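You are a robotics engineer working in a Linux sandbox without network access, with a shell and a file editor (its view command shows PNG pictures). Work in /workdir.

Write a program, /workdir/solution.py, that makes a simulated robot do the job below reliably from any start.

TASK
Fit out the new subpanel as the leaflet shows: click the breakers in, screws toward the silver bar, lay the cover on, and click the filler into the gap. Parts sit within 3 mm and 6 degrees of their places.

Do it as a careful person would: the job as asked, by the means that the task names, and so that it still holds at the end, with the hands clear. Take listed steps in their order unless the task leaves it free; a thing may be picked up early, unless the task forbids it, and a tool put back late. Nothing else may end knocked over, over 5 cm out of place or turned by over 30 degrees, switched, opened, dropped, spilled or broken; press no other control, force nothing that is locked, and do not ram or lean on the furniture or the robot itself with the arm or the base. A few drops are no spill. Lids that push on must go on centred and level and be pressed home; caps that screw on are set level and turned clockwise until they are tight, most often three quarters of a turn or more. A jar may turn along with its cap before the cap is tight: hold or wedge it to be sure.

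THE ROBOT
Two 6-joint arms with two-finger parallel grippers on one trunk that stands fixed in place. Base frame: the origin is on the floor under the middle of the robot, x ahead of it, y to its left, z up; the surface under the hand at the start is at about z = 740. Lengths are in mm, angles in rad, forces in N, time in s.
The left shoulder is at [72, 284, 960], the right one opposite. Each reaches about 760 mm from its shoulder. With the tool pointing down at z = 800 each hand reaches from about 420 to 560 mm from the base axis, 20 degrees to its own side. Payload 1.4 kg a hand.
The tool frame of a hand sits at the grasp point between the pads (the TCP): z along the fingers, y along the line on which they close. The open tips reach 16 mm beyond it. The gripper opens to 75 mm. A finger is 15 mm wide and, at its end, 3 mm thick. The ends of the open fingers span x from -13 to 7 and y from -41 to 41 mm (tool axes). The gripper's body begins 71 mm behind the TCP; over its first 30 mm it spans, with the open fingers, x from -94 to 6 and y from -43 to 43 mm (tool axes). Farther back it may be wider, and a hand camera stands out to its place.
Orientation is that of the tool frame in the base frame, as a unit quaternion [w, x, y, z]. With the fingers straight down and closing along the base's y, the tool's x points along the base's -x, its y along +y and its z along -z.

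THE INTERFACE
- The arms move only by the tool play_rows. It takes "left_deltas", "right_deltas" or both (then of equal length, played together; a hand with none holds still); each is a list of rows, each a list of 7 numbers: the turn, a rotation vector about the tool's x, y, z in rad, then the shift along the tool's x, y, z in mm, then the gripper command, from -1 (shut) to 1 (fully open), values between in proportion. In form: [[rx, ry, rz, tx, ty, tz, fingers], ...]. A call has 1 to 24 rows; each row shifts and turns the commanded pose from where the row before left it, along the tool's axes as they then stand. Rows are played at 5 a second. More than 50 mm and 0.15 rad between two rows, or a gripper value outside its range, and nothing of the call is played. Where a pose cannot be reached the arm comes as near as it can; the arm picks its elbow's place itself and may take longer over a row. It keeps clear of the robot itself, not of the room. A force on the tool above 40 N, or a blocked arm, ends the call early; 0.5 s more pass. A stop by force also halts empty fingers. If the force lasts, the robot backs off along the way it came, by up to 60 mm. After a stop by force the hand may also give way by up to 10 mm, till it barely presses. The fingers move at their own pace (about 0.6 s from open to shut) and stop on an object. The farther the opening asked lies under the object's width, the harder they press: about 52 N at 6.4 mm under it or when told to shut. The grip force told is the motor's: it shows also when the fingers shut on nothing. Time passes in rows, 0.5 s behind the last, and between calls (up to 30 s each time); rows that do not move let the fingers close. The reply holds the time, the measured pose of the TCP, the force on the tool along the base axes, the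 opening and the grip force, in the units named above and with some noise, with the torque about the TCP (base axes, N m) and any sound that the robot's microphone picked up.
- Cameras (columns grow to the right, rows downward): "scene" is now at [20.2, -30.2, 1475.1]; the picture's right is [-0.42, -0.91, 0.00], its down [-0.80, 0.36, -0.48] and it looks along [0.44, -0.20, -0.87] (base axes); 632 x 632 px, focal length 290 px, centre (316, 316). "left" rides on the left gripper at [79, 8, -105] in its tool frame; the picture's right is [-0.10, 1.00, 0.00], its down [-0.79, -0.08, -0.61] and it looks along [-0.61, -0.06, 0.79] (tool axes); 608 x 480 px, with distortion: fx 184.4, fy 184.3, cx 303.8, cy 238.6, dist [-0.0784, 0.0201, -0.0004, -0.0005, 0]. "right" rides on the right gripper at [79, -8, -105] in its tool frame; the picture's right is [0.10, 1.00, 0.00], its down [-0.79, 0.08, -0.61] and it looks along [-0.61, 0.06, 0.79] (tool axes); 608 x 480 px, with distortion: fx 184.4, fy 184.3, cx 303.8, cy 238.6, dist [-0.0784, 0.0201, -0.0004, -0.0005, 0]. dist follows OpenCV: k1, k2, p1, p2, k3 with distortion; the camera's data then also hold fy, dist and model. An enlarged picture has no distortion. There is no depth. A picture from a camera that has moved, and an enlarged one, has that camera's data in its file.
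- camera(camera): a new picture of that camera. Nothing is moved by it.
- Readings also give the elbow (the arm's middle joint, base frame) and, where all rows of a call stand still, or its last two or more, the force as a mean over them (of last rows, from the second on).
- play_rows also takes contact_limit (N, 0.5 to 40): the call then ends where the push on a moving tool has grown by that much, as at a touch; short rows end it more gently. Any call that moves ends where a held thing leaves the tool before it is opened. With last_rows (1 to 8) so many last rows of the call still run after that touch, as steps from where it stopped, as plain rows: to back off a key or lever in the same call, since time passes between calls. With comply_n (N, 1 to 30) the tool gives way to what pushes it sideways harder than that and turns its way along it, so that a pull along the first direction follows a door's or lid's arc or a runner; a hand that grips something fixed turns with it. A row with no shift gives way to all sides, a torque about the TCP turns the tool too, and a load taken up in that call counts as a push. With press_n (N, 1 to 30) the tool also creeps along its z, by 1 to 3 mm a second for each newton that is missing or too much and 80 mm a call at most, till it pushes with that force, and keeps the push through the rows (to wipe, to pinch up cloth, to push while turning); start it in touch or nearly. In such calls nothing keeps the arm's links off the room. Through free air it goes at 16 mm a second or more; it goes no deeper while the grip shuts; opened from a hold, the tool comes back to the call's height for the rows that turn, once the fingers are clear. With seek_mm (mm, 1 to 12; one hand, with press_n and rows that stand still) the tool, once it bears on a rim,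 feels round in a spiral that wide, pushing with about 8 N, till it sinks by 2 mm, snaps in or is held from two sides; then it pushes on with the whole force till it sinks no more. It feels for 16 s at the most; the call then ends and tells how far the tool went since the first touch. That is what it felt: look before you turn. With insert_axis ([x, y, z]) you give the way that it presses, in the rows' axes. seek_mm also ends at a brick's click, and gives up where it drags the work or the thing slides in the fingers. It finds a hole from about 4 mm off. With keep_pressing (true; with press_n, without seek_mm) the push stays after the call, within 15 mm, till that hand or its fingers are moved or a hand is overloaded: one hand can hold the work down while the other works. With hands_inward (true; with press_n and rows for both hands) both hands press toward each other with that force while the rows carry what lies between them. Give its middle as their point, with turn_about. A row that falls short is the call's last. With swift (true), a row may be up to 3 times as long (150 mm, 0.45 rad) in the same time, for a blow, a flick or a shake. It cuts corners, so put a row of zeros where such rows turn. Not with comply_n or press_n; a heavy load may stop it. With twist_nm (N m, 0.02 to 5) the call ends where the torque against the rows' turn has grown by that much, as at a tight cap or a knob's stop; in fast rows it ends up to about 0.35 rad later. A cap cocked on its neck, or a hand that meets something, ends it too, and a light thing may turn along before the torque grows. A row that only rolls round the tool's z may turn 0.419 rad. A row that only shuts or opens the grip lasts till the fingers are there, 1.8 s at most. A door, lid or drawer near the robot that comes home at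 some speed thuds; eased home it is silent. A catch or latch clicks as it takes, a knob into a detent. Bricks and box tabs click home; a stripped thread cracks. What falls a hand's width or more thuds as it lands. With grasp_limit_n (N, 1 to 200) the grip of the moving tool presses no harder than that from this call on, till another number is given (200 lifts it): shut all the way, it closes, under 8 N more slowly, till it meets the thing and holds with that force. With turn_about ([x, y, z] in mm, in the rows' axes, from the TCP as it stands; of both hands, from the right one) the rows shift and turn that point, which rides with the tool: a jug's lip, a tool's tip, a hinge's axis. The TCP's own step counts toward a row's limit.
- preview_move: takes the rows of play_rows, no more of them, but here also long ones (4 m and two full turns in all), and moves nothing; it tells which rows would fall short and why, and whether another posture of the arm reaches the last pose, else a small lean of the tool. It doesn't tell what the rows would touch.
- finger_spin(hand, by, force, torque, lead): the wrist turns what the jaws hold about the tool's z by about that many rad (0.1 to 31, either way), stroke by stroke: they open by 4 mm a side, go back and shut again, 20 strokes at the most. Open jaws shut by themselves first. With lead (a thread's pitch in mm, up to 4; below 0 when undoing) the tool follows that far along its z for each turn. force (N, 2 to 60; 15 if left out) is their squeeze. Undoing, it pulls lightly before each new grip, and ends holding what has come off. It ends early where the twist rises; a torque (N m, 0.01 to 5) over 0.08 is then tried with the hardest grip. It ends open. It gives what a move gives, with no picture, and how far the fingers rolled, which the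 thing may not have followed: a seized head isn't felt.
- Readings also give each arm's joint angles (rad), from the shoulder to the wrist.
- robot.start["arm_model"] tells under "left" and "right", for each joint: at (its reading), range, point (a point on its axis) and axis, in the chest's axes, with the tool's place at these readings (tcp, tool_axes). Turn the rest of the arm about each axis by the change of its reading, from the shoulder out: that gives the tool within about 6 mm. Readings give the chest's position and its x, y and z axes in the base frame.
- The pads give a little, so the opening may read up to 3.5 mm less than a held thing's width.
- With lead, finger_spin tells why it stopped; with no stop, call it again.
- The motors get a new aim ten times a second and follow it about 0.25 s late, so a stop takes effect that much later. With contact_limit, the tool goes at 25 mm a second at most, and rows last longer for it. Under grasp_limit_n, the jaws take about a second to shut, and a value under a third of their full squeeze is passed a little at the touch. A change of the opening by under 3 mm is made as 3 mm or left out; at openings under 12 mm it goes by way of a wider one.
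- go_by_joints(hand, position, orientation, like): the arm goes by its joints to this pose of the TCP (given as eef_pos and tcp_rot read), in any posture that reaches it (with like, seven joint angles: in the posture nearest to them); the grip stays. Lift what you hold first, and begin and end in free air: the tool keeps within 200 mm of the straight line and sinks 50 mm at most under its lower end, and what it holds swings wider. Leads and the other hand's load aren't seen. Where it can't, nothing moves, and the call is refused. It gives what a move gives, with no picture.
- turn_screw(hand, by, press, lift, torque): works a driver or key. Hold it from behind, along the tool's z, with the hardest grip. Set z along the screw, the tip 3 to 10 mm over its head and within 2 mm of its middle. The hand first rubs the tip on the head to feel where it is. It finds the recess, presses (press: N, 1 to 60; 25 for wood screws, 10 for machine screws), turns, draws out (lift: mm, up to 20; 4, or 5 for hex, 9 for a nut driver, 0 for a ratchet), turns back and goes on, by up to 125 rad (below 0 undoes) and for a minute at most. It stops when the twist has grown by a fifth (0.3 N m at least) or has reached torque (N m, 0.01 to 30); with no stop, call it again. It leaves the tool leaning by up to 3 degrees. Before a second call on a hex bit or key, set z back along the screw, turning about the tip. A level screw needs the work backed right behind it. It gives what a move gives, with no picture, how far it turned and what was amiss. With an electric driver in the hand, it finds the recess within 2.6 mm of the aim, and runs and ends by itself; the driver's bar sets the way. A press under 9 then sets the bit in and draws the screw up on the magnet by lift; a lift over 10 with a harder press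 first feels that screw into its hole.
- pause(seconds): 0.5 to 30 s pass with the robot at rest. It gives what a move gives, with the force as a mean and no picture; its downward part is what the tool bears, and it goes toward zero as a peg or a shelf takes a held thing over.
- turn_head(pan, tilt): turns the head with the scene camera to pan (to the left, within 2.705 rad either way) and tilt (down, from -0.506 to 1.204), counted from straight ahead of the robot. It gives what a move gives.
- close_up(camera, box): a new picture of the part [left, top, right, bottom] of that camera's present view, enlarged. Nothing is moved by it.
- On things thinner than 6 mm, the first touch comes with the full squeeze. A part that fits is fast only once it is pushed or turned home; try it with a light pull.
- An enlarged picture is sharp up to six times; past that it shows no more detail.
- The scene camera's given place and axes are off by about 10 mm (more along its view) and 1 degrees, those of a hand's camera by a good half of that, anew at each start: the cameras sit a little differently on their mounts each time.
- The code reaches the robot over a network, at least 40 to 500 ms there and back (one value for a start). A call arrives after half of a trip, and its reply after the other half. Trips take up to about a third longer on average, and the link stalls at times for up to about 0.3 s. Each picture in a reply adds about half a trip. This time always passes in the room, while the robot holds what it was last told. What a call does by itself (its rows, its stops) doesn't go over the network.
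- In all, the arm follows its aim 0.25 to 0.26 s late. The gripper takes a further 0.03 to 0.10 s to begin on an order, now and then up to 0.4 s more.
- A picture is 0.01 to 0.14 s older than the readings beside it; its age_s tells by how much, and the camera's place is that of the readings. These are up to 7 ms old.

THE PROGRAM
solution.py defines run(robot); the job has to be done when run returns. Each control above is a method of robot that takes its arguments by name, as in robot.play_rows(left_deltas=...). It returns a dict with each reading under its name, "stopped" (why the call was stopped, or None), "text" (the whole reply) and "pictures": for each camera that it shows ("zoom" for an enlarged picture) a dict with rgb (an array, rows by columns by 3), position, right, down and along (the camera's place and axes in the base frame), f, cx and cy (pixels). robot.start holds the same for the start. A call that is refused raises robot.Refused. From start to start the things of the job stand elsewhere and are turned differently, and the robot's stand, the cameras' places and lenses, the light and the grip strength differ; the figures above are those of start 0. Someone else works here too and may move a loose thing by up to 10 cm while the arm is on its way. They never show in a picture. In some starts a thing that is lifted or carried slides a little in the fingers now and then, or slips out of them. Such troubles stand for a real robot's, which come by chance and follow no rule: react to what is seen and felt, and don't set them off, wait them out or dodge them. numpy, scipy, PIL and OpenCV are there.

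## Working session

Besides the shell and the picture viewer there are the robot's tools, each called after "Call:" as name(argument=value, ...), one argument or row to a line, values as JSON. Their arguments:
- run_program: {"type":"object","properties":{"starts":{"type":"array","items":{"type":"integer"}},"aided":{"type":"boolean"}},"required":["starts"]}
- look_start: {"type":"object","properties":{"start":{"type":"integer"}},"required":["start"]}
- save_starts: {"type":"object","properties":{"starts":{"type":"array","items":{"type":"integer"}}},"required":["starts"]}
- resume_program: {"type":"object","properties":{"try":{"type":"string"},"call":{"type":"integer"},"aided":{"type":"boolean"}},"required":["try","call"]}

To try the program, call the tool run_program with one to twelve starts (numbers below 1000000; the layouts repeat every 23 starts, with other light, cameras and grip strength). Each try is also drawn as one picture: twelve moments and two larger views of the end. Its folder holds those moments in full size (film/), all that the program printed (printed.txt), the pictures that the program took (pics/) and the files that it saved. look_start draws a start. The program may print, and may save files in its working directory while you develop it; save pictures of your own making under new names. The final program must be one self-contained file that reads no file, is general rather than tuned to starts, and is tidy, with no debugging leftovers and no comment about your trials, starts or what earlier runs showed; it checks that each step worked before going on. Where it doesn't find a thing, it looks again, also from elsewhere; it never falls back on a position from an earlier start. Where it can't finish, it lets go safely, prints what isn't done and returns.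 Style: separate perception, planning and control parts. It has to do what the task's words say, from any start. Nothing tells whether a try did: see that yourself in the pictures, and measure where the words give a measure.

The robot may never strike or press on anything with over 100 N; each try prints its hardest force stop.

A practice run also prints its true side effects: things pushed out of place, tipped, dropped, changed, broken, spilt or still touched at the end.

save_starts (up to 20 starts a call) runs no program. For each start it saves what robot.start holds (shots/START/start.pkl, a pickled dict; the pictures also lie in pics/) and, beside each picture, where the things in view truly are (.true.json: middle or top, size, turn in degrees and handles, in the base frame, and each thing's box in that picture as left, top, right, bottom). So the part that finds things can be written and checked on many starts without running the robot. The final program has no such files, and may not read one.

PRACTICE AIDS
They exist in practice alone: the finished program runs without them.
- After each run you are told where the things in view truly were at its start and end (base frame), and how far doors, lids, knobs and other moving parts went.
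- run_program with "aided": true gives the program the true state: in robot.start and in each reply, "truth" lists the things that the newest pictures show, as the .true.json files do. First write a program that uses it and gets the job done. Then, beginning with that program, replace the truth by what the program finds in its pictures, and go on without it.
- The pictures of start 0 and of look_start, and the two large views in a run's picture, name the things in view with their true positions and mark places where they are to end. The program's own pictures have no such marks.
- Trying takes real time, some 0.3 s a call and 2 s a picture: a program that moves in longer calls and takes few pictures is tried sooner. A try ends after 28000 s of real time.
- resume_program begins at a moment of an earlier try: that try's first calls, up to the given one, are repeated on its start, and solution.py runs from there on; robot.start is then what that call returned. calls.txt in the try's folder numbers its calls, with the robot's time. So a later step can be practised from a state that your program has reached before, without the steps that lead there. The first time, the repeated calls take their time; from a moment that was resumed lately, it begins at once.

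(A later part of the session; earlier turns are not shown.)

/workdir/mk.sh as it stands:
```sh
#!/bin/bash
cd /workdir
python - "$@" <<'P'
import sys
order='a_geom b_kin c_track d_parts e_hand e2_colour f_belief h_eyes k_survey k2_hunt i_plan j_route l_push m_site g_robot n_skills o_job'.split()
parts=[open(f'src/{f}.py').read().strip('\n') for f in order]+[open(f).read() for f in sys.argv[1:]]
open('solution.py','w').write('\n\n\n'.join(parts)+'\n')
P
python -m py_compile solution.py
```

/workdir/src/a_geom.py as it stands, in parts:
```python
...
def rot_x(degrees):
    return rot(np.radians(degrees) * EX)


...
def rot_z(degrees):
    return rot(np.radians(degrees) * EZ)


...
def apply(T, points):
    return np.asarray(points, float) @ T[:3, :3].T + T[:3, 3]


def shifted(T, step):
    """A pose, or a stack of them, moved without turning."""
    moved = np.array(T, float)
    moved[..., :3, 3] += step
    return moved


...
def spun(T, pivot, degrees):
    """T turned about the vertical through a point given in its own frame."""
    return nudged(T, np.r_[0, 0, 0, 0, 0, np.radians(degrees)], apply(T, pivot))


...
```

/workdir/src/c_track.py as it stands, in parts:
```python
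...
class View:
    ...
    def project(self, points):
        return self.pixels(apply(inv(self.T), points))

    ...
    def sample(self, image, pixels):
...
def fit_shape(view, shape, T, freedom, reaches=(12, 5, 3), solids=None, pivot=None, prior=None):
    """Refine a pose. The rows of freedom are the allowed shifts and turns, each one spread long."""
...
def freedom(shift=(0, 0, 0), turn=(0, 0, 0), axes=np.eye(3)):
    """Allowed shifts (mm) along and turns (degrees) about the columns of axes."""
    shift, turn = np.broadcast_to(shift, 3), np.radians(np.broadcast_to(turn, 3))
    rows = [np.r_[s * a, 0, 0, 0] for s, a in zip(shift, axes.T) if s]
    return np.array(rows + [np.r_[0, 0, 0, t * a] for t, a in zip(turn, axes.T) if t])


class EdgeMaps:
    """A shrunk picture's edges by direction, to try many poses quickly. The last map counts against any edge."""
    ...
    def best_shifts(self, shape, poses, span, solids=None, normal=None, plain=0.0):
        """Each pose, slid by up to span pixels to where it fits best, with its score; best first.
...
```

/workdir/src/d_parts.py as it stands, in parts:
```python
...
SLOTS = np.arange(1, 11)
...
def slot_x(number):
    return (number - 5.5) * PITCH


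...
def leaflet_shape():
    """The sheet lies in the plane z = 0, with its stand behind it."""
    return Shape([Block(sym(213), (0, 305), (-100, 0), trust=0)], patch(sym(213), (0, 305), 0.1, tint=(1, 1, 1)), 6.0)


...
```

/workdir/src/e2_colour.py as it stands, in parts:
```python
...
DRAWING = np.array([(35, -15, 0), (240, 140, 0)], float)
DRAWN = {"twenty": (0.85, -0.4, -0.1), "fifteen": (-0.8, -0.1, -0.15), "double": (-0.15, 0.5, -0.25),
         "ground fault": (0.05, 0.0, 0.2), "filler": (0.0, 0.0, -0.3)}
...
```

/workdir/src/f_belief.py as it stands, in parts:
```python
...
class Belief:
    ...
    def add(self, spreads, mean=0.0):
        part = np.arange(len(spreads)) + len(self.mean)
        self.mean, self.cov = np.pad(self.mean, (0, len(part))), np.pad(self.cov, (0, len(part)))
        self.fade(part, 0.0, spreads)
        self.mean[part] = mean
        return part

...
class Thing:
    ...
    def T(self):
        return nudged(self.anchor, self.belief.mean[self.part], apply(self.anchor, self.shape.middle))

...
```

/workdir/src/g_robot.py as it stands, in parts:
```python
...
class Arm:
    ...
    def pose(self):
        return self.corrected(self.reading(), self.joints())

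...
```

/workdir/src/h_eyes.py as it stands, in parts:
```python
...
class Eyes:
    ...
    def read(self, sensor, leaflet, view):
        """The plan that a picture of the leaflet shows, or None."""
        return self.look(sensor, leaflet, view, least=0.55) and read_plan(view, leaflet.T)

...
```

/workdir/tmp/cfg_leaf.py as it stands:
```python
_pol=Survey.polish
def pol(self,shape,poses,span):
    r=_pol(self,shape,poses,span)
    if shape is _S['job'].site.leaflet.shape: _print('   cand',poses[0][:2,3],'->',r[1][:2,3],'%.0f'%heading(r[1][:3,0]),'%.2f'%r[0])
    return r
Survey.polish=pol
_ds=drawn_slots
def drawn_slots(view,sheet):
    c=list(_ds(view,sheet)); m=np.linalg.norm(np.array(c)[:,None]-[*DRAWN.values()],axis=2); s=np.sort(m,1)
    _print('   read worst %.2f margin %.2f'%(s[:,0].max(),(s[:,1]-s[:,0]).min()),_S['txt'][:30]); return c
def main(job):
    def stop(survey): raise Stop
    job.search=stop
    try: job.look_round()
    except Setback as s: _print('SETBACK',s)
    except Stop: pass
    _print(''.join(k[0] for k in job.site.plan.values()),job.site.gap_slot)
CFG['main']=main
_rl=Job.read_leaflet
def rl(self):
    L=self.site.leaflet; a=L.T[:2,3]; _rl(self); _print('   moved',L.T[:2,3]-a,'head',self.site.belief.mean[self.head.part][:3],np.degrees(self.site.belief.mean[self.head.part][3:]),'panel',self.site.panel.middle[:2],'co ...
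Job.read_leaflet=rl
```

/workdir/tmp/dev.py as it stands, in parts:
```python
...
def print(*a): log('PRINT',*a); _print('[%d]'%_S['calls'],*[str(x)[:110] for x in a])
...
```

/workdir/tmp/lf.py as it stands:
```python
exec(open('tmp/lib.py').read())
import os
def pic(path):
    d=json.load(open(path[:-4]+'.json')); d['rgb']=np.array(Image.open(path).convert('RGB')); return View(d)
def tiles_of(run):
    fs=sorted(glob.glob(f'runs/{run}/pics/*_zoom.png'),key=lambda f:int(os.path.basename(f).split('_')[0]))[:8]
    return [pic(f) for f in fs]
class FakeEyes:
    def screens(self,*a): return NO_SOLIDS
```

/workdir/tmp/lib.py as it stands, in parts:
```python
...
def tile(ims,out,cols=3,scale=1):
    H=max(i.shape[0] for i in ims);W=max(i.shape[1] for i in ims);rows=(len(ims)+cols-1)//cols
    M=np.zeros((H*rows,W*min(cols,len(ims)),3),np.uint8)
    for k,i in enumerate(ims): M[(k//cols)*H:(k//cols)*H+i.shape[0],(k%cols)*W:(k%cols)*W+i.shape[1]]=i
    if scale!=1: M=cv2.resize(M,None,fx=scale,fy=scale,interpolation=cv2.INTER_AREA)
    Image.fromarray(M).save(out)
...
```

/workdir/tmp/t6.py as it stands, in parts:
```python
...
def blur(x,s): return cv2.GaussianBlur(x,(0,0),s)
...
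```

Call:
run_program(
  starts=[16,17,0,1,2,3,4,5,6,8,9,10],
)

```text
start 16: the program crashed; ended at 14 s after 15 calls; force stops 0; side effects: none; picture: runs/059_start16/film.png
truly, at the start (base frame, mm): new subpanel middle [588.0, -19.0, 774.0], turned -91.0 degrees; subpanel cover middle [798.0, 340.0, 750.0], turned -80.0 degrees; double breaker middle [400.0, 401.0, 765.0], turned 4.0 degrees; twenty amp breaker middle [423.0, 292.0, 752.0], turned -57.0 degrees; fifteen amp breaker middle [656.0, -512.0, 752.0], turned -64.0 degrees; ground fault breaker middle [395.0, 153.0, 752.0], turned -122.0 degrees; twenty amp breaker middle [412.0, -8.0, 752.0], turned -147.0 degrees; fifteen amp breaker middle [343.0, -269.0, 752.0], turned -2.0 degrees; fifteen amp breaker middle [499.0, -269.0, 752.0], turned -177.0 degrees; twenty amp breaker middle [409.0, -439.0, 752.0], turned -161.0 degrees; filler plate middle [536.0, -545.0, 750.0], turned 0.0 degrees
truly, at the end (base frame, mm): new subpanel middle [588.0, -19.0, 774.0], turned -91.0 degrees; subpanel cover middle [798.0, 340.0, 750.0], turned -80.0 degrees; double breaker middle [400.0, 401.0, 765.0], turned 4.0 degrees; twenty amp breaker middle [423.0, 292.0, 752.0], turned -57.0 degrees; fifteen amp breaker middle [656.0, -512.0, 752.0], turned -64.0 degrees; ground fault breaker middle [395.0, 153.0, 752.0], turned -122.0 degrees; twenty amp breaker middle [412.0, -8.0, 752.0], turned -147.0 degrees; fifteen amp breaker middle [343.0, -269.0, 752.0], turned -2.0 degrees; fifteen amp breaker middle [499.0, -269.0, 752.0], turned -177.0 degrees; twenty amp breaker middle [409.0, -439.0, 752.0], turned -161.0 degrees; filler plate middle [536.0, -545.0, 750.0], turned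 0.0 degrees
Traceback (most recent call last):
  File "solution.py", line 3043, in run
    if CFG.get('main'): _S['job']=job=Job(robot); return CFG['main'](job)
                                                         ~~~~~~~~~~~^^^^^
  File "solution.py", line 3070, in main
    try: job.look_round()
         ~~~~~~~~~~~~~~^^
  File "solution.py", line 2980, in g
    r=f(self,*a,**k)
  File "solution.py", line 2711, in look_round
    survey.find_leaflet(site.leaflet)
    ~~~~~~~~~~~~~~~~~~~^^^^^^^^^^^^^^
  File "solution.py", line 1233, in find_leaflet
    fit = Survey(self.eyes, self.sensor, view, view, [], 0).polish(thing.shape, poses, 36, slack=6)
TypeError: pol() got an unexpected keyword argument 'slack'

start 17: the program crashed; ended at 17 s after 15 calls; force stops 0; side effects: none; picture: runs/059_start17/film.png
truly, at the start (base frame, mm): new subpanel middle [610.0, -65.0, 774.0], turned -89.0 degrees; subpanel cover middle [806.0, 343.0, 750.0], turned 177.0 degrees; double breaker middle [457.0, 426.0, 765.0], turned 148.0 degrees; twenty amp breaker middle [429.0, 194.0, 778.0], turned -92.0 degrees; fifteen amp breaker middle [423.0, -267.0, 752.0], turned -95.0 degrees; ground fault breaker middle [542.0, 295.0, 752.0], turned -94.0 degrees; twenty amp breaker middle [289.0, 162.0, 752.0], turned -157.0 degrees; fifteen amp breaker middle [298.0, -353.0, 752.0], turned -33.0 degrees; fifteen amp breaker middle [665.0, -387.0, 752.0], turned -180.0 degrees; twenty amp breaker middle [406.0, -93.0, 752.0], turned -64.0 degrees; filler plate middle [479.0, -385.0, 750.0], turned 1.0 degrees
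truly, at the end (base frame, mm): new subpanel middle [610.0, -65.0, 774.0], turned -89.0 degrees; subpanel cover middle [806.0, 343.0, 750.0], turned 177.0 degrees; double breaker middle [457.0, 426.0, 765.0], turned 148.0 degrees; twenty amp breaker middle [429.0, 194.0, 778.0], turned -92.0 degrees; fifteen amp breaker middle [423.0, -267.0, 752.0], turned -95.0 degrees; ground fault breaker middle [542.0, 295.0, 752.0], turned -94.0 degrees; twenty amp breaker middle [289.0, 162.0, 752.0], turned -157.0 degrees; fifteen amp breaker middle [298.0, -353.0, 752.0], turned -33.0 degrees; fifteen amp breaker middle [665.0, -387.0, 752.0], turned -180.0 degrees; twenty amp breaker middle [406.0, -93.0, 752.0], turned -64.0 degrees; filler plate middle [479.0, -385.0, 750.0], turned 1.0 degrees
Traceback (most recent call last):
  File "solution.py", line 3043, in run
    if CFG.get('main'): _S['job']=job=Job(robot); return CFG['main'](job)
                                                         ~~~~~~~~~~~^^^^^
  File "solution.py", line 3070, in main
    try: job.look_round()
         ~~~~~~~~~~~~~~^^
  File "solution.py", line 2980, in g
    r=f(self,*a,**k)
  File "solution.py", line 2711, in look_round
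    survey.find_leaflet(site.leaflet)
    ~~~~~~~~~~~~~~~~~~~^^^^^^^^^^^^^^
  File "solution.py", line 1233, in find_leaflet
    fit = Survey(self.eyes, self.sensor, view, view, [], 0).polish(thing.shape, poses, 36, slack=6)
TypeError: pol() got an unexpected keyword argument 'slack'

start 0: the program crashed; ended at 17 s after 17 calls; force stops 0; side effects: none; picture: runs/059_start0/film.png
truly, at the start (base frame, mm): new subpanel middle [429.0, -278.0, 774.0], turned -6.0 degrees; subpanel cover middle [726.0, 78.0, 750.0], turned -5.0 degrees; double breaker middle [486.0, 134.0, 765.0], turned -97.0 degrees; twenty amp breaker middle [328.0, 104.0, 752.0], turned -103.0 degrees; fifteen amp breaker middle [582.0, -536.0, 752.0], turned 64.0 degrees; ground fault breaker middle [473.0, -8.0, 752.0], turned -87.0 degrees; twenty amp breaker middle [332.0, -65.0, 752.0], turned -158.0 degrees; fifteen amp breaker middle [617.0, -704.0, 752.0], turned -145.0 degrees; fifteen amp breaker middle [427.0, -566.0, 752.0], turned 78.0 degrees; twenty amp breaker middle [281.0, -635.0, 752.0], turned -108.0 degrees; filler plate middle [483.0, -796.0, 750.0], turned -177.0 degrees
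truly, at the end (base frame, mm): new subpanel middle [429.0, -278.0, 774.0], turned -6.0 degrees; subpanel cover middle [726.0, 78.0, 750.0], turned -5.0 degrees; double breaker middle [486.0, 134.0, 765.0], turned -97.0 degrees; twenty amp breaker middle [328.0, 104.0, 752.0], turned -103.0 degrees; fifteen amp breaker middle [582.0, -536.0, 752.0], turned 64.0 degrees; ground fault breaker middle [473.0, -8.0, 752.0], turned -87.0 degrees; twenty amp breaker middle [332.0, -65.0, 752.0], turned -158.0 degrees; fifteen amp breaker middle [617.0, -704.0, 752.0], turned -145.0 degrees; fifteen amp breaker middle [427.0, -566.0, 752.0], turned 78.0 degrees; twenty amp breaker middle [281.0, -635.0, 752.0], turned -108.0 degrees; filler plate middle [483.0, -796.0, 750.0], turned -177.0 degrees
Traceback (most recent call last):
  File "solution.py", line 3043, in run
    if CFG.get('main'): _S['job']=job=Job(robot); return CFG['main'](job)
                                                         ~~~~~~~~~~~^^^^^
  File "solution.py", line 3070, in main
    try: job.look_round()
         ~~~~~~~~~~~~~~^^
  File "solution.py", line 2980, in g
    r=f(self,*a,**k)
  File "solution.py", line 2711, in look_round
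    survey.find_leaflet(site.leaflet)
    ~~~~~~~~~~~~~~~~~~~^^^^^^^^^^^^^^
  File "solution.py", line 1233, in find_leaflet
    fit = Survey(self.eyes, self.sensor, view, view, [], 0).polish(thing.shape, poses, 36, slack=6)
TypeError: pol() got an unexpected keyword argument 'slack'

start 1: the program crashed; ended at 11 s after 15 calls; force stops 0; side effects: none; picture: runs/059_start1/film.png
truly, at the start (base frame, mm): new subpanel middle [586.0, -29.0, 774.0], turned 82.0 degrees; subpanel cover middle [743.0, 353.0, 750.0], turned -62.0 degrees; double breaker middle [358.0, 256.0, 765.0], turned -146.0 degrees; twenty amp breaker middle [486.0, 331.0, 752.0], turned 6.0 degrees; fifteen amp breaker middle [595.0, -497.0, 752.0], turned -126.0 degrees; ground fault breaker middle [414.0, 144.0, 752.0], turned -69.0 degrees; twenty amp breaker middle [378.0, 43.0, 752.0], turned 12.0 degrees; fifteen amp breaker middle [382.0, -92.0, 752.0], turned -11.0 degrees; fifteen amp breaker middle [456.0, -258.0, 752.0], turned 47.0 degrees; twenty amp breaker middle [405.0, -441.0, 752.0], turned 7.0 degrees; filler plate middle [557.0, -359.0, 750.0], turned 75.0 degrees
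truly, at the end (base frame, mm): new subpanel middle [586.0, -29.0, 774.0], turned 82.0 degrees; subpanel cover middle [743.0, 353.0, 750.0], turned -62.0 degrees; double breaker middle [358.0, 256.0, 765.0], turned -146.0 degrees; twenty amp breaker middle [486.0, 331.0, 752.0], turned 6.0 degrees; fifteen amp breaker middle [595.0, -497.0, 752.0], turned -126.0 degrees; ground fault breaker middle [414.0, 144.0, 752.0], turned -69.0 degrees; twenty amp breaker middle [378.0, 43.0, 752.0], turned 12.0 degrees; fifteen amp breaker middle [382.0, -92.0, 752.0], turned -11.0 degrees; fifteen amp breaker middle [456.0, -258.0, 752.0], turned 47.0 degrees; twenty amp breaker middle [405.0, -441.0, 752.0], turned 7.0 degrees; filler plate middle [557.0, -359.0, 750.0], turned 75.0 degrees
Traceback (most recent call last):
  File "solution.py", line 3043, in run
    if CFG.get('main'): _S['job']=job=Job(robot); return CFG['main'](job)
                                                         ~~~~~~~~~~~^^^^^
  File "solution.py", line 3070, in main
    try: job.look_round()
         ~~~~~~~~~~~~~~^^
  File "solution.py", line 2980, in g
    r=f(self,*a,**k)
  File "solution.py", line 2711, in look_round
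    survey.find_leaflet(site.leaflet)
    ~~~~~~~~~~~~~~~~~~~^^^^^^^^^^^^^^
  File "solution.py", line 1233, in find_leaflet
    fit = Survey(self.eyes, self.sensor, view, view, [], 0).polish(thing.shape, poses, 36, slack=6)
TypeError: pol() got an unexpected keyword argument 'slack'

start 2: the program crashed; ended at 19 s after 17 calls; force stops 0; side effects: none; picture: runs/059_start2/film.png
truly, at the start (base frame, mm): new subpanel middle [395.0, -198.0, 774.0], turned -173.0 degrees; subpanel cover middle [684.0, 155.0, 750.0], turned 110.0 degrees; double breaker middle [447.0, 268.0, 765.0], turned -82.0 degrees; twenty amp breaker middle [284.0, 142.0, 752.0], turned -113.0 degrees; fifteen amp breaker middle [304.0, -455.0, 752.0], turned 151.0 degrees; ground fault breaker middle [339.0, -3.0, 752.0], turned 79.0 degrees; twenty amp breaker middle [423.0, 143.0, 752.0], turned -67.0 degrees; fifteen amp breaker middle [587.0, -576.0, 752.0], turned 104.0 degrees; fifteen amp breaker middle [550.0, -378.0, 752.0], turned -137.0 degrees; twenty amp breaker middle [449.0, -430.0, 752.0], turned 177.0 degrees; filler plate middle [410.0, -597.0, 750.0], turned -142.0 degrees
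truly, at the end (base frame, mm): new subpanel middle [395.0, -198.0, 774.0], turned -173.0 degrees; subpanel cover middle [684.0, 155.0, 750.0], turned 110.0 degrees; double breaker middle [447.0, 268.0, 765.0], turned -82.0 degrees; twenty amp breaker middle [284.0, 142.0, 752.0], turned -113.0 degrees; fifteen amp breaker middle [304.0, -455.0, 752.0], turned 151.0 degrees; ground fault breaker middle [339.0, -3.0, 752.0], turned 79.0 degrees; twenty amp breaker middle [423.0, 143.0, 752.0], turned -67.0 degrees; fifteen amp breaker middle [587.0, -576.0, 752.0], turned 104.0 degrees; fifteen amp breaker middle [550.0, -378.0, 752.0], turned -137.0 degrees; twenty amp breaker middle [449.0, -430.0, 752.0], turned 177.0 degrees; filler plate middle [410.0, -597.0, 750.0], turned -142.0 degrees
Traceback (most recent call last):
  File "solution.py", line 3043, in run
    if CFG.get('main'): _S['job']=job=Job(robot); return CFG['main'](job)
                                                         ~~~~~~~~~~~^^^^^
  File "solution.py", line 3070, in main
    try: job.look_round()
         ~~~~~~~~~~~~~~^^
  File "solution.py", line 2980, in g
    r=f(self,*a,**k)
  File "solution.py", line 2711, in look_round
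    survey.find_leaflet(site.leaflet)
    ~~~~~~~~~~~~~~~~~~~^^^^^^^^^^^^^^
  File "solution.py", line 1233, in find_leaflet
    fit = Survey(self.eyes, self.sensor, view, view, [], 0).polish(thing.shape, poses, 36, slack=6)
TypeError: pol() got an unexpected keyword argument 'slack'

start 3: the program crashed; ended at 13 s after 16 calls; force stops 0; side effects: none; picture: runs/059_start3/film.png
truly, at the start (base frame, mm): new subpanel middle [591.0, -60.0, 774.0], turned -94.0 degrees; subpanel cover middle [789.0, 340.0, 750.0], turned 135.0 degrees; double breaker middle [403.0, 407.0, 765.0], turned -145.0 degrees; twenty amp breaker middle [534.0, 179.0, 752.0], turned -164.0 degrees; fifteen amp breaker middle [479.0, -284.0, 752.0], turned -146.0 degrees; ground fault breaker middle [316.0, 184.0, 752.0], turned 0.0 degrees; twenty amp breaker middle [470.0, 300.0, 752.0], turned -44.0 degrees; fifteen amp breaker middle [389.0, -416.0, 752.0], turned 133.0 degrees; fifteen amp breaker middle [535.0, -531.0, 752.0], turned 35.0 degrees; twenty amp breaker middle [611.0, -347.0, 752.0], turned 118.0 degrees; filler plate middle [433.0, -569.0, 750.0], turned -52.0 degrees
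truly, at the end (base frame, mm): new subpanel middle [591.0, -60.0, 774.0], turned -94.0 degrees; subpanel cover middle [789.0, 340.0, 750.0], turned 135.0 degrees; double breaker middle [403.0, 407.0, 765.0], turned -145.0 degrees; twenty amp breaker middle [534.0, 179.0, 752.0], turned -164.0 degrees; fifteen amp breaker middle [479.0, -284.0, 752.0], turned -146.0 degrees; ground fault breaker middle [316.0, 184.0, 752.0], turned 0.0 degrees; twenty amp breaker middle [470.0, 300.0, 752.0], turned -44.0 degrees; fifteen amp breaker middle [389.0, -416.0, 752.0], turned 133.0 degrees; fifteen amp breaker middle [535.0, -531.0, 752.0], turned 35.0 degrees; twenty amp breaker middle [611.0, -347.0, 752.0], turned 118.0 degrees; filler plate middle [433.0, -569.0, 750.0], turned -52.0 degrees
Traceback (most recent call last):
  File "solution.py", line 3043, in run
    if CFG.get('main'): _S['job']=job=Job(robot); return CFG['main'](job)
                                                         ~~~~~~~~~~~^^^^^
  File "solution.py", line 3070, in main
    try: job.look_round()
         ~~~~~~~~~~~~~~^^
  File "solution.py", line 2980, in g
    r=f(self,*a,**k)
  File "solution.py", line 2711, in look_round
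    survey.find_leaflet(site.leaflet)
    ~~~~~~~~~~~~~~~~~~~^^^^^^^^^^^^^^
  File "solution.py", line 1233, in find_leaflet
    fit = Survey(self.eyes, self.sensor, view, view, [], 0).polish(thing.shape, poses, 36, slack=6)
TypeError: pol() got an unexpected keyword argument 'slack'

start 4: the program crashed; ended at 18 s after 16 calls; force stops 0; side effects: none; picture: runs/059_start4/film.png
truly, at the start (base frame, mm): new subpanel middle [553.0, -74.0, 774.0], turned -93.0 degrees; subpanel cover middle [735.0, 283.0, 750.0], turned -174.0 degrees; double breaker middle [397.0, 377.0, 765.0], turned -70.0 degrees; twenty amp breaker middle [334.0, 98.0, 752.0], turned 165.0 degrees; fifteen amp breaker middle [342.0, -543.0, 752.0], turned -13.0 degrees; ground fault breaker middle [426.0, 248.0, 778.0], turned -103.0 degrees; twenty amp breaker middle [348.0, -6.0, 752.0], turned 159.0 degrees; fifteen amp breaker middle [587.0, -591.0, 752.0], turned -82.0 degrees; fifteen amp breaker middle [382.0, -368.0, 752.0], turned 34.0 degrees; twenty amp breaker middle [292.0, -137.0, 752.0], turned -115.0 degrees; filler plate middle [626.0, -475.0, 750.0], turned 73.0 degrees
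truly, at the end (base frame, mm): new subpanel middle [553.0, -74.0, 774.0], turned -93.0 degrees; subpanel cover middle [735.0, 283.0, 750.0], turned -174.0 degrees; double breaker middle [397.0, 377.0, 765.0], turned -70.0 degrees; twenty amp breaker middle [334.0, 98.0, 752.0], turned 165.0 degrees; fifteen amp breaker middle [342.0, -543.0, 752.0], turned -13.0 degrees; ground fault breaker middle [426.0, 248.0, 778.0], turned -103.0 degrees; twenty amp breaker middle [348.0, -6.0, 752.0], turned 159.0 degrees; fifteen amp breaker middle [587.0, -591.0, 752.0], turned -82.0 degrees; fifteen amp breaker middle [382.0, -368.0, 752.0], turned 34.0 degrees; twenty amp breaker middle [292.0, -137.0, 752.0], turned -115.0 degrees; filler plate middle [626.0, -475.0, 750.0], turned 73.0 degrees
Traceback (most recent call last):
  File "solution.py", line 3043, in run
    if CFG.get('main'): _S['job']=job=Job(robot); return CFG['main'](job)
                                                         ~~~~~~~~~~~^^^^^
  File "solution.py", line 3070, in main
    try: job.look_round()
         ~~~~~~~~~~~~~~^^
  File "solution.py", line 2980, in g
    r=f(self,*a,**k)
  File "solution.py", line 2711, in look_round
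    survey.find_leaflet(site.leaflet)
    ~~~~~~~~~~~~~~~~~~~^^^^^^^^^^^^^^
  File "solution.py", line 1233, in find_leaflet
    fit = Survey(self.eyes, self.sensor, view, view, [], 0).polish(thing.shape, poses, 36, slack=6)
TypeError: pol() got an unexpected keyword argument 'slack'

start 5: the program crashed; ended at 16 s after 15 calls; force stops 0; side effects: none; picture: runs/059_start5/film.png
truly, at the start (base frame, mm): new subpanel middle [455.0, -227.0, 774.0], turned -10.0 degrees; subpanel cover middle [776.0, 146.0, 750.0], turned -95.0 degrees; double breaker middle [496.0, 255.0, 765.0], turned 34.0 degrees; twenty amp breaker middle [514.0, -3.0, 752.0], turned -106.0 degrees; fifteen amp breaker middle [540.0, -665.0, 752.0], turned -44.0 degrees; ground fault breaker middle [521.0, 178.0, 752.0], turned -147.0 degrees; twenty amp breaker middle [379.0, 60.0, 752.0], turned 11.0 degrees; fifteen amp breaker middle [493.0, -554.0, 752.0], turned 151.0 degrees; fifteen amp breaker middle [394.0, -695.0, 752.0], turned -113.0 degrees; twenty amp breaker middle [488.0, -446.0, 752.0], turned 110.0 degrees; filler plate middle [723.0, -606.0, 750.0], turned -125.0 degrees
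truly, at the end (base frame, mm): new subpanel middle [455.0, -227.0, 774.0], turned -10.0 degrees; subpanel cover middle [776.0, 146.0, 750.0], turned -95.0 degrees; double breaker middle [496.0, 255.0, 765.0], turned 34.0 degrees; twenty amp breaker middle [514.0, -3.0, 752.0], turned -106.0 degrees; fifteen amp breaker middle [540.0, -665.0, 752.0], turned -44.0 degrees; ground fault breaker middle [521.0, 178.0, 752.0], turned -147.0 degrees; twenty amp breaker middle [379.0, 60.0, 752.0], turned 11.0 degrees; fifteen amp breaker middle [493.0, -554.0, 752.0], turned 151.0 degrees; fifteen amp breaker middle [394.0, -695.0, 752.0], turned -113.0 degrees; twenty amp breaker middle [488.0, -446.0, 752.0], turned 110.0 degrees; filler plate middle [723.0, -606.0, 750.0], turned -125.0 degrees
Traceback (most recent call last):
  File "solution.py", line 3043, in run
    if CFG.get('main'): _S['job']=job=Job(robot); return CFG['main'](job)
                                                         ~~~~~~~~~~~^^^^^
  File "solution.py", line 3070, in main
    try: job.look_round()
         ~~~~~~~~~~~~~~^^
  File "solution.py", line 2980, in g
    r=f(self,*a,**k)
  File "solution.py", line 2711, in look_round
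    survey.find_leaflet(site.leaflet)
    ~~~~~~~~~~~~~~~~~~~^^^^^^^^^^^^^^
  File "solution.py", line 1233, in find_leaflet
    fit = Survey(self.eyes, self.sensor, view, view, [], 0).polish(thing.shape, poses, 36, slack=6)
TypeError: pol() got an unexpected keyword argument 'slack'

start 6: the program crashed; ended at 15 s after 16 calls; force stops 0; side effects: none; picture: runs/059_start6/film.png
truly, at the start (base frame, mm): new subpanel middle [578.0, -34.0, 774.0], turned -88.0 degrees; subpanel cover middle [782.0, 345.0, 750.0], turned 74.0 degrees; double breaker middle [423.0, 402.0, 765.0], turned -14.0 degrees; twenty amp breaker middle [354.0, 190.0, 752.0], turned 37.0 degrees; fifteen amp breaker middle [331.0, -514.0, 752.0], turned 53.0 degrees; ground fault breaker middle [386.0, 9.0, 752.0], turned -140.0 degrees; twenty amp breaker middle [551.0, 308.0, 752.0], turned 69.0 degrees; fifteen amp breaker middle [640.0, -264.0, 752.0], turned -76.0 degrees; fifteen amp breaker middle [353.0, -98.0, 752.0], turned 36.0 degrees; twenty amp breaker middle [501.0, -249.0, 752.0], turned -74.0 degrees; filler plate middle [629.0, -439.0, 750.0], turned -76.0 degrees
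truly, at the end (base frame, mm): new subpanel middle [578.0, -34.0, 774.0], turned -88.0 degrees; subpanel cover middle [782.0, 345.0, 750.0], turned 74.0 degrees; double breaker middle [423.0, 402.0, 765.0], turned -14.0 degrees; twenty amp breaker middle [354.0, 190.0, 752.0], turned 37.0 degrees; fifteen amp breaker middle [331.0, -514.0, 752.0], turned 53.0 degrees; ground fault breaker middle [386.0, 9.0, 752.0], turned -140.0 degrees; twenty amp breaker middle [551.0, 308.0, 752.0], turned 69.0 degrees; fifteen amp breaker middle [640.0, -264.0, 752.0], turned -76.0 degrees; fifteen amp breaker middle [353.0, -98.0, 752.0], turned 36.0 degrees; twenty amp breaker middle [501.0, -249.0, 752.0], turned -74.0 degrees; filler plate middle [629.0, -439.0, 750.0], turned -76.0 degrees
Traceback (most recent call last):
  File "solution.py", line 3043, in run
    if CFG.get('main'): _S['job']=job=Job(robot); return CFG['main'](job)
                                                         ~~~~~~~~~~~^^^^^
  File "solution.py", line 3070, in main
    try: job.look_round()
         ~~~~~~~~~~~~~~^^
  File "solution.py", line 2980, in g
    r=f(self,*a,**k)
  File "solution.py", line 2711, in look_round
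    survey.find_leaflet(site.leaflet)
    ~~~~~~~~~~~~~~~~~~~^^^^^^^^^^^^^^
  File "solution.py", line 1233, in find_leaflet
    fit = Survey(self.eyes, self.sensor, view, view, [], 0).polish(thing.shape, poses, 36, slack=6)
TypeError: pol() got an unexpected keyword argument 'slack'

start 8: the program crashed; ended at 12 s after 16 calls; force stops 0; side effects: none; picture: runs/059_start8/film.png
truly, at the start (base frame, mm): new subpanel middle [370.0, -201.0, 774.0], turned 5.0 degrees; subpanel cover middle [737.0, 116.0, 750.0], turned 117.0 degrees; double breaker middle [504.0, 211.0, 765.0], turned 52.0 degrees; twenty amp breaker middle [461.0, -16.0, 752.0], turned -45.0 degrees; fifteen amp breaker middle [482.0, -383.0, 752.0], turned 178.0 degrees; ground fault breaker middle [470.0, 60.0, 752.0], turned -21.0 degrees; twenty amp breaker middle [602.0, -258.0, 752.0], turned -110.0 degrees; fifteen amp breaker middle [449.0, -513.0, 752.0], turned -41.0 degrees; fifteen amp breaker middle [297.0, -602.0, 752.0], turned 172.0 degrees; twenty amp breaker middle [367.0, -375.0, 752.0], turned 125.0 degrees; filler plate middle [553.0, -729.0, 750.0], turned -21.0 degrees
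truly, at the end (base frame, mm): new subpanel middle [370.0, -201.0, 774.0], turned 5.0 degrees; subpanel cover middle [737.0, 116.0, 750.0], turned 117.0 degrees; double breaker middle [504.0, 211.0, 765.0], turned 52.0 degrees; twenty amp breaker middle [461.0, -16.0, 752.0], turned -45.0 degrees; fifteen amp breaker middle [482.0, -383.0, 752.0], turned 178.0 degrees; ground fault breaker middle [470.0, 60.0, 752.0], turned -21.0 degrees; twenty amp breaker middle [602.0, -258.0, 752.0], turned -110.0 degrees; fifteen amp breaker middle [449.0, -513.0, 752.0], turned -41.0 degrees; fifteen amp breaker middle [297.0, -602.0, 752.0], turned 172.0 degrees; twenty amp breaker middle [367.0, -375.0, 752.0], turned 125.0 degrees; filler plate middle [553.0, -729.0, 750.0], turned -21.0 degrees
Traceback (most recent call last):
  File "solution.py", line 3043, in run
    if CFG.get('main'): _S['job']=job=Job(robot); return CFG['main'](job)
                                                         ~~~~~~~~~~~^^^^^
  File "solution.py", line 3070, in main
    try: job.look_round()
         ~~~~~~~~~~~~~~^^
  File "solution.py", line 2980, in g
    r=f(self,*a,**k)
  File "solution.py", line 2711, in look_round
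    survey.find_leaflet(site.leaflet)
    ~~~~~~~~~~~~~~~~~~~^^^^^^^^^^^^^^
  File "solution.py", line 1233, in find_leaflet
    fit = Survey(self.eyes, self.sensor, view, view, [], 0).polish(thing.shape, poses, 36, slack=6)
TypeError: pol() got an unexpected keyword argument 'slack'

start 9: the program crashed; ended at 17 s after 15 calls; force stops 0; side effects: none; picture: runs/059_start9/film.png
truly, at the start (base frame, mm): new subpanel middle [595.0, -61.0, 774.0], turned -84.0 degrees; subpanel cover middle [778.0, 352.0, 750.0], turned -7.0 degrees; double breaker middle [430.0, 240.0, 765.0], turned -128.0 degrees; twenty amp breaker middle [346.0, 418.0, 752.0], turned -142.0 degrees; fifteen amp breaker middle [408.0, 20.0, 752.0], turned -87.0 degrees; ground fault breaker middle [672.0, 162.0, 752.0], turned -51.0 degrees; twenty amp breaker middle [488.0, 391.0, 752.0], turned -15.0 degrees; fifteen amp breaker middle [538.0, -533.0, 752.0], turned -131.0 degrees; fifteen amp breaker middle [476.0, -290.0, 752.0], turned -148.0 degrees; twenty amp breaker middle [644.0, -318.0, 752.0], turned 11.0 degrees; filler plate middle [346.0, -350.0, 750.0], turned 127.0 degrees
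truly, at the end (base frame, mm): new subpanel middle [595.0, -61.0, 774.0], turned -84.0 degrees; subpanel cover middle [778.0, 352.0, 750.0], turned -7.0 degrees; double breaker middle [430.0, 240.0, 765.0], turned -128.0 degrees; twenty amp breaker middle [346.0, 418.0, 752.0], turned -142.0 degrees; fifteen amp breaker middle [408.0, 20.0, 752.0], turned -87.0 degrees; ground fault breaker middle [672.0, 162.0, 752.0], turned -51.0 degrees; twenty amp breaker middle [488.0, 391.0, 752.0], turned -15.0 degrees; fifteen amp breaker middle [538.0, -533.0, 752.0], turned -131.0 degrees; fifteen amp breaker middle [476.0, -290.0, 752.0], turned -148.0 degrees; twenty amp breaker middle [644.0, -318.0, 752.0], turned 11.0 degrees; filler plate middle [346.0, -350.0, 750.0], turned 127.0 degrees
Traceback (most recent call last):
  File "solution.py", line 3043, in run
    if CFG.get('main'): _S['job']=job=Job(robot); return CFG['main'](job)
                                                         ~~~~~~~~~~~^^^^^
  File "solution.py", line 3070, in main
    try: job.look_round()
         ~~~~~~~~~~~~~~^^
  File "solution.py", line 2980, in g
    r=f(self,*a,**k)
  File "solution.py", line 2711, in look_round
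    survey.find_leaflet(site.leaflet)
    ~~~~~~~~~~~~~~~~~~~^^^^^^^^^^^^^^
  File "solution.py", line 1233, in find_leaflet
    fit = Survey(self.eyes, self.sensor, view, view, [], 0).polish(thing.shape, poses, 36, slack=6)
TypeError: pol() got an unexpected keyword argument 'slack'

start 10: the program crashed; ended at 21 s after 17 calls; force stops 0; side effects: none; picture: runs/059_start10/film.png
truly, at the start (base frame, mm): new subpanel middle [422.0, -249.0, 774.0], turned -7.0 degrees; subpanel cover middle [725.0, 192.0, 750.0], turned 83.0 degrees; double breaker middle [463.0, 292.0, 765.0], turned -141.0 degrees; twenty amp breaker middle [287.0, 135.0, 752.0], turned 68.0 degrees; fifteen amp breaker middle [566.0, -585.0, 752.0], turned 175.0 degrees; ground fault breaker middle [507.0, 29.0, 752.0], turned 157.0 degrees; twenty amp breaker middle [289.0, -64.0, 752.0], turned -92.0 degrees; fifteen amp breaker middle [319.0, -440.0, 752.0], turned 132.0 degrees; fifteen amp breaker middle [427.0, -651.0, 752.0], turned -33.0 degrees; twenty amp breaker middle [456.0, -462.0, 752.0], turned -132.0 degrees; filler plate middle [562.0, -414.0, 750.0], turned 39.0 degrees
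truly, at the end (base frame, mm): new subpanel middle [422.0, -249.0, 774.0], turned -7.0 degrees; subpanel cover middle [725.0, 192.0, 750.0], turned 83.0 degrees; double breaker middle [463.0, 292.0, 765.0], turned -141.0 degrees; twenty amp breaker middle [287.0, 135.0, 752.0], turned 68.0 degrees; fifteen amp breaker middle [566.0, -585.0, 752.0], turned 175.0 degrees; ground fault breaker middle [507.0, 29.0, 752.0], turned 157.0 degrees; twenty amp breaker middle [289.0, -64.0, 752.0], turned -92.0 degrees; fifteen amp breaker middle [319.0, -440.0, 752.0], turned 132.0 degrees; fifteen amp breaker middle [427.0, -651.0, 752.0], turned -33.0 degrees; twenty amp breaker middle [456.0, -462.0, 752.0], turned -132.0 degrees; filler plate middle [562.0, -414.0, 750.0], turned 39.0 degrees
Traceback (most recent call last):
  File "solution.py", line 3043, in run
    if CFG.get('main'): _S['job']=job=Job(robot); return CFG['main'](job)
                                                         ~~~~~~~~~~~^^^^^
  File "solution.py", line 3070, in main
    try: job.look_round()
         ~~~~~~~~~~~~~~^^
  File "solution.py", line 2980, in g
    r=f(self,*a,**k)
  File "solution.py", line 2711, in look_round
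    survey.find_leaflet(site.leaflet)
    ~~~~~~~~~~~~~~~~~~~^^^^^^^^^^^^^^
  File "solution.py", line 1233, in find_leaflet
    fit = Survey(self.eyes, self.sensor, view, view, [], 0).polish(thing.shape, poses, 36, slack=6)
TypeError: pol() got an unexpected keyword argument 'slack'
```

```bash
cd /workdir && rm -rf runs/059_* && sed -i 's/def pol(self,shape,poses,span):/def pol(self,shape,poses,span,**k):/; s/r=_pol(self,shape,poses,span)/r=_pol(self,shape,poses,span,**k)/' tmp/cfg_leaf.py && ./mk.sh tmp/dev.py tmp/cfg_leaf.py
```

```text
(no output)
```

Call:
run_program(
  starts=[16,17],
)

```text
start 16: the program ran to its end; ended at 23 s after 25 calls; force stops 0; side effects: none; picture: runs/060_start16/film.png
truly, at the start (base frame, mm): new subpanel middle [588.0, -19.0, 774.0], turned -91.0 degrees; subpanel cover middle [798.0, 340.0, 750.0], turned -80.0 degrees; double breaker middle [400.0, 401.0, 765.0], turned 4.0 degrees; twenty amp breaker middle [423.0, 292.0, 752.0], turned -57.0 degrees; fifteen amp breaker middle [656.0, -512.0, 752.0], turned -64.0 degrees; ground fault breaker middle [395.0, 153.0, 752.0], turned -122.0 degrees; twenty amp breaker middle [412.0, -8.0, 752.0], turned -147.0 degrees; fifteen amp breaker middle [343.0, -269.0, 752.0], turned -2.0 degrees; fifteen amp breaker middle [499.0, -269.0, 752.0], turned -177.0 degrees; twenty amp breaker middle [409.0, -439.0, 752.0], turned -161.0 degrees; filler plate middle [536.0, -545.0, 750.0], turned 0.0 degrees
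truly, at the end (base frame, mm): new subpanel middle [588.0, -19.0, 774.0], turned -91.0 degrees; subpanel cover middle [798.0, 340.0, 750.0], turned -80.0 degrees; double breaker middle [400.0, 401.0, 765.0], turned 4.0 degrees; twenty amp breaker middle [423.0, 292.0, 752.0], turned -57.0 degrees; fifteen amp breaker middle [656.0, -512.0, 752.0], turned -64.0 degrees; ground fault breaker middle [395.0, 153.0, 752.0], turned -122.0 degrees; twenty amp breaker middle [412.0, -8.0, 752.0], turned -147.0 degrees; fifteen amp breaker middle [343.0, -269.0, 752.0], turned -2.0 degrees; fifteen amp breaker middle [499.0, -269.0, 752.0], turned -177.0 degrees; twenty amp breaker middle [409.0, -439.0, 752.0], turned -161.0 degrees; filler plate middle [536.0, -545.0, 750.0], turned 0.0 degrees
   cand [ 820.7 -137.5] -> [ 833.2 -146.7] -85 0.57
   cand [ 798.  -177.6] -> [ 832. -147.] -85 0.58
   cand [ 760.7 -127.5] -> [ 814.8 -145. ] -92 0.33
   cand [ 839.8 -167.5] -> [ 833.7 -180.3] -84 0.56
   cand [ 820.7 -277.5] -> [ 841.1 -304.4] -82 0.39
   read worst 0.08 margin 0.34 #1 sc 0.95 least 0.95 merit 0.
   moved [-58.2  -5.3] head [ 11.5  -1.8 -24.3] [0.  0.5 0.1] panel [604.1 -15.2] cover [820.2 348.4]
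dtfgtfft 7.0

start 17: the program ran to its end; ended at 26 s after 25 calls; force stops 0; side effects: none; picture: runs/060_start17/film.png
truly, at the start (base frame, mm): new subpanel middle [610.0, -65.0, 774.0], turned -89.0 degrees; subpanel cover middle [806.0, 343.0, 750.0], turned 177.0 degrees; double breaker middle [457.0, 426.0, 765.0], turned 148.0 degrees; twenty amp breaker middle [429.0, 194.0, 778.0], turned -92.0 degrees; fifteen amp breaker middle [423.0, -267.0, 752.0], turned -95.0 degrees; ground fault breaker middle [542.0, 295.0, 752.0], turned -94.0 degrees; twenty amp breaker middle [289.0, 162.0, 752.0], turned -157.0 degrees; fifteen amp breaker middle [298.0, -353.0, 752.0], turned -33.0 degrees; fifteen amp breaker middle [665.0, -387.0, 752.0], turned -180.0 degrees; twenty amp breaker middle [406.0, -93.0, 752.0], turned -64.0 degrees; filler plate middle [479.0, -385.0, 750.0], turned 1.0 degrees
truly, at the end (base frame, mm): new subpanel middle [610.0, -65.0, 774.0], turned -89.0 degrees; subpanel cover middle [806.0, 343.0, 750.0], turned 177.0 degrees; double breaker middle [457.0, 426.0, 765.0], turned 148.0 degrees; twenty amp breaker middle [429.0, 194.0, 778.0], turned -92.0 degrees; fifteen amp breaker middle [423.0, -267.0, 752.0], turned -95.0 degrees; ground fault breaker middle [542.0, 295.0, 752.0], turned -94.0 degrees; twenty amp breaker middle [289.0, 162.0, 752.0], turned -157.0 degrees; fifteen amp breaker middle [298.0, -353.0, 752.0], turned -33.0 degrees; fifteen amp breaker middle [665.0, -387.0, 752.0], turned -180.0 degrees; twenty amp breaker middle [406.0, -93.0, 752.0], turned -64.0 degrees; filler plate middle [479.0, -385.0, 750.0], turned 1.0 degrees
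   cand [769.8 -17.5] -> [805.8 -30.5] -88 0.64
   cand [821.5   2.4] -> [809.7  -7.3] -94 0.67
   cand [752.4  12.3] -> [793.9 -17.7] -93 0.42
   cand [793.2  22.1] -> [808.  -15.1] -96 0.64
   cand [828.9 -37.5] -> [818.7 -20.3] -86 0.59
   read worst 0.17 margin 0.16 #1 sc 0.94 least 0.94 merit 0.
   moved [-29.2   3.8] head [ 5.5 -2.6 -6. ] [ 0.8  0.8 -0.1] panel [609.8 -62. ] cover [810.7 351.5]
dtfgtfft 7.0
```

```bash
cd /workdir && cat > tmp/lf8.py <<'E'
exec(open('tmp/lf.py').read())
sh=leaflet_shape(); ims=[]
for run,xy,h in (('runs/060_start17',(795,-12),-94),('runs/058_start17',(795,-12),-94),('runs/060_start16',(790,-150),-85),('runs/058_start18',(787,-233),-82)):
    fs=sorted(glob.glob(f'{run}/pics/*zoom.png'),key=lambda f:int(os.path.basename(f).split('_')[0]))
    v=pic(fs[-1]); T0=pose(rot_z(h)@rot_x(60),[*xy,740])
    c=EdgeMaps(v,3).best_shifts(sh,[shifted(spun(T0,sh.middle,a),v.T[:3,2]*d) for a in (-3,0,3) for d in (-40,-20,0,20,40)],60)
    f=max((fit_shape(v,sh,T,freedom(15,2),(12,6,3)) for _,T in c[:6]),key=lambda f:f.score)
    xs, ys = np.meshgrid(*(np.arange(low, high, 0.5) for low, high in DRAWING.T[:2]))
    P=v.project(apply(f.T, np.stack([xs, ys, 0 * xs], -1))); tone=v.sample(v.tone,P); im=v.sample(v.rgb,P).copy()
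    yellow = tone @ np.float32([0.5, 0.5, -1])
    label = (cv2.blur(yellow, (135, 49)) - cv2.blur(yellow, (151, 61)))[:-104, 110:-110]
    row, column = np.add(np.unravel_index(label.argmax(), label.shape), (0, 110))
    im=cv2.resize(im,None,fx=2,fy=2)
    cv2.rectangle(im,(2*int(column-67),2*int(row-24)),(2*int(column+67),2*int(row+24)),(255,0,255),1)
    for x in column + np.round(0.79 * slot_x(SLOTS)).astype(int): cv2.rectangle(im,(2*int(x-3),2*int(row+52)),(2*int(x+4),2*int(row+59)),(255,255,0),1)
    m=np.sort(np.linalg.norm(np.array([*drawn_slots(v,f.T)])[:,None]-[*DRAWN.values()],axis=2),1); print(run,f.score,m[:,0].max(),(m[:,1]-m[:,0]).min(),row,column)
    ims.append(im[::-1][150:600,80:720].copy())
tile(ims,'tmp/a.png',2)
E
python tmp/lf8.py
```

```text
runs/060_start17 0.8048942435093669 0.15757002881552798 0.19217578995523973 113 201
runs/058_start17 0.8021955996375726 0.09928436451851183 0.48900811177659176 113 200
runs/060_start16 0.7983816092646736 0.09927842665500614 0.3067097447638857 116 201
runs/058_start18 0.9425484692825188 0.10597939953357195 0.29552685089211955 116 202
```

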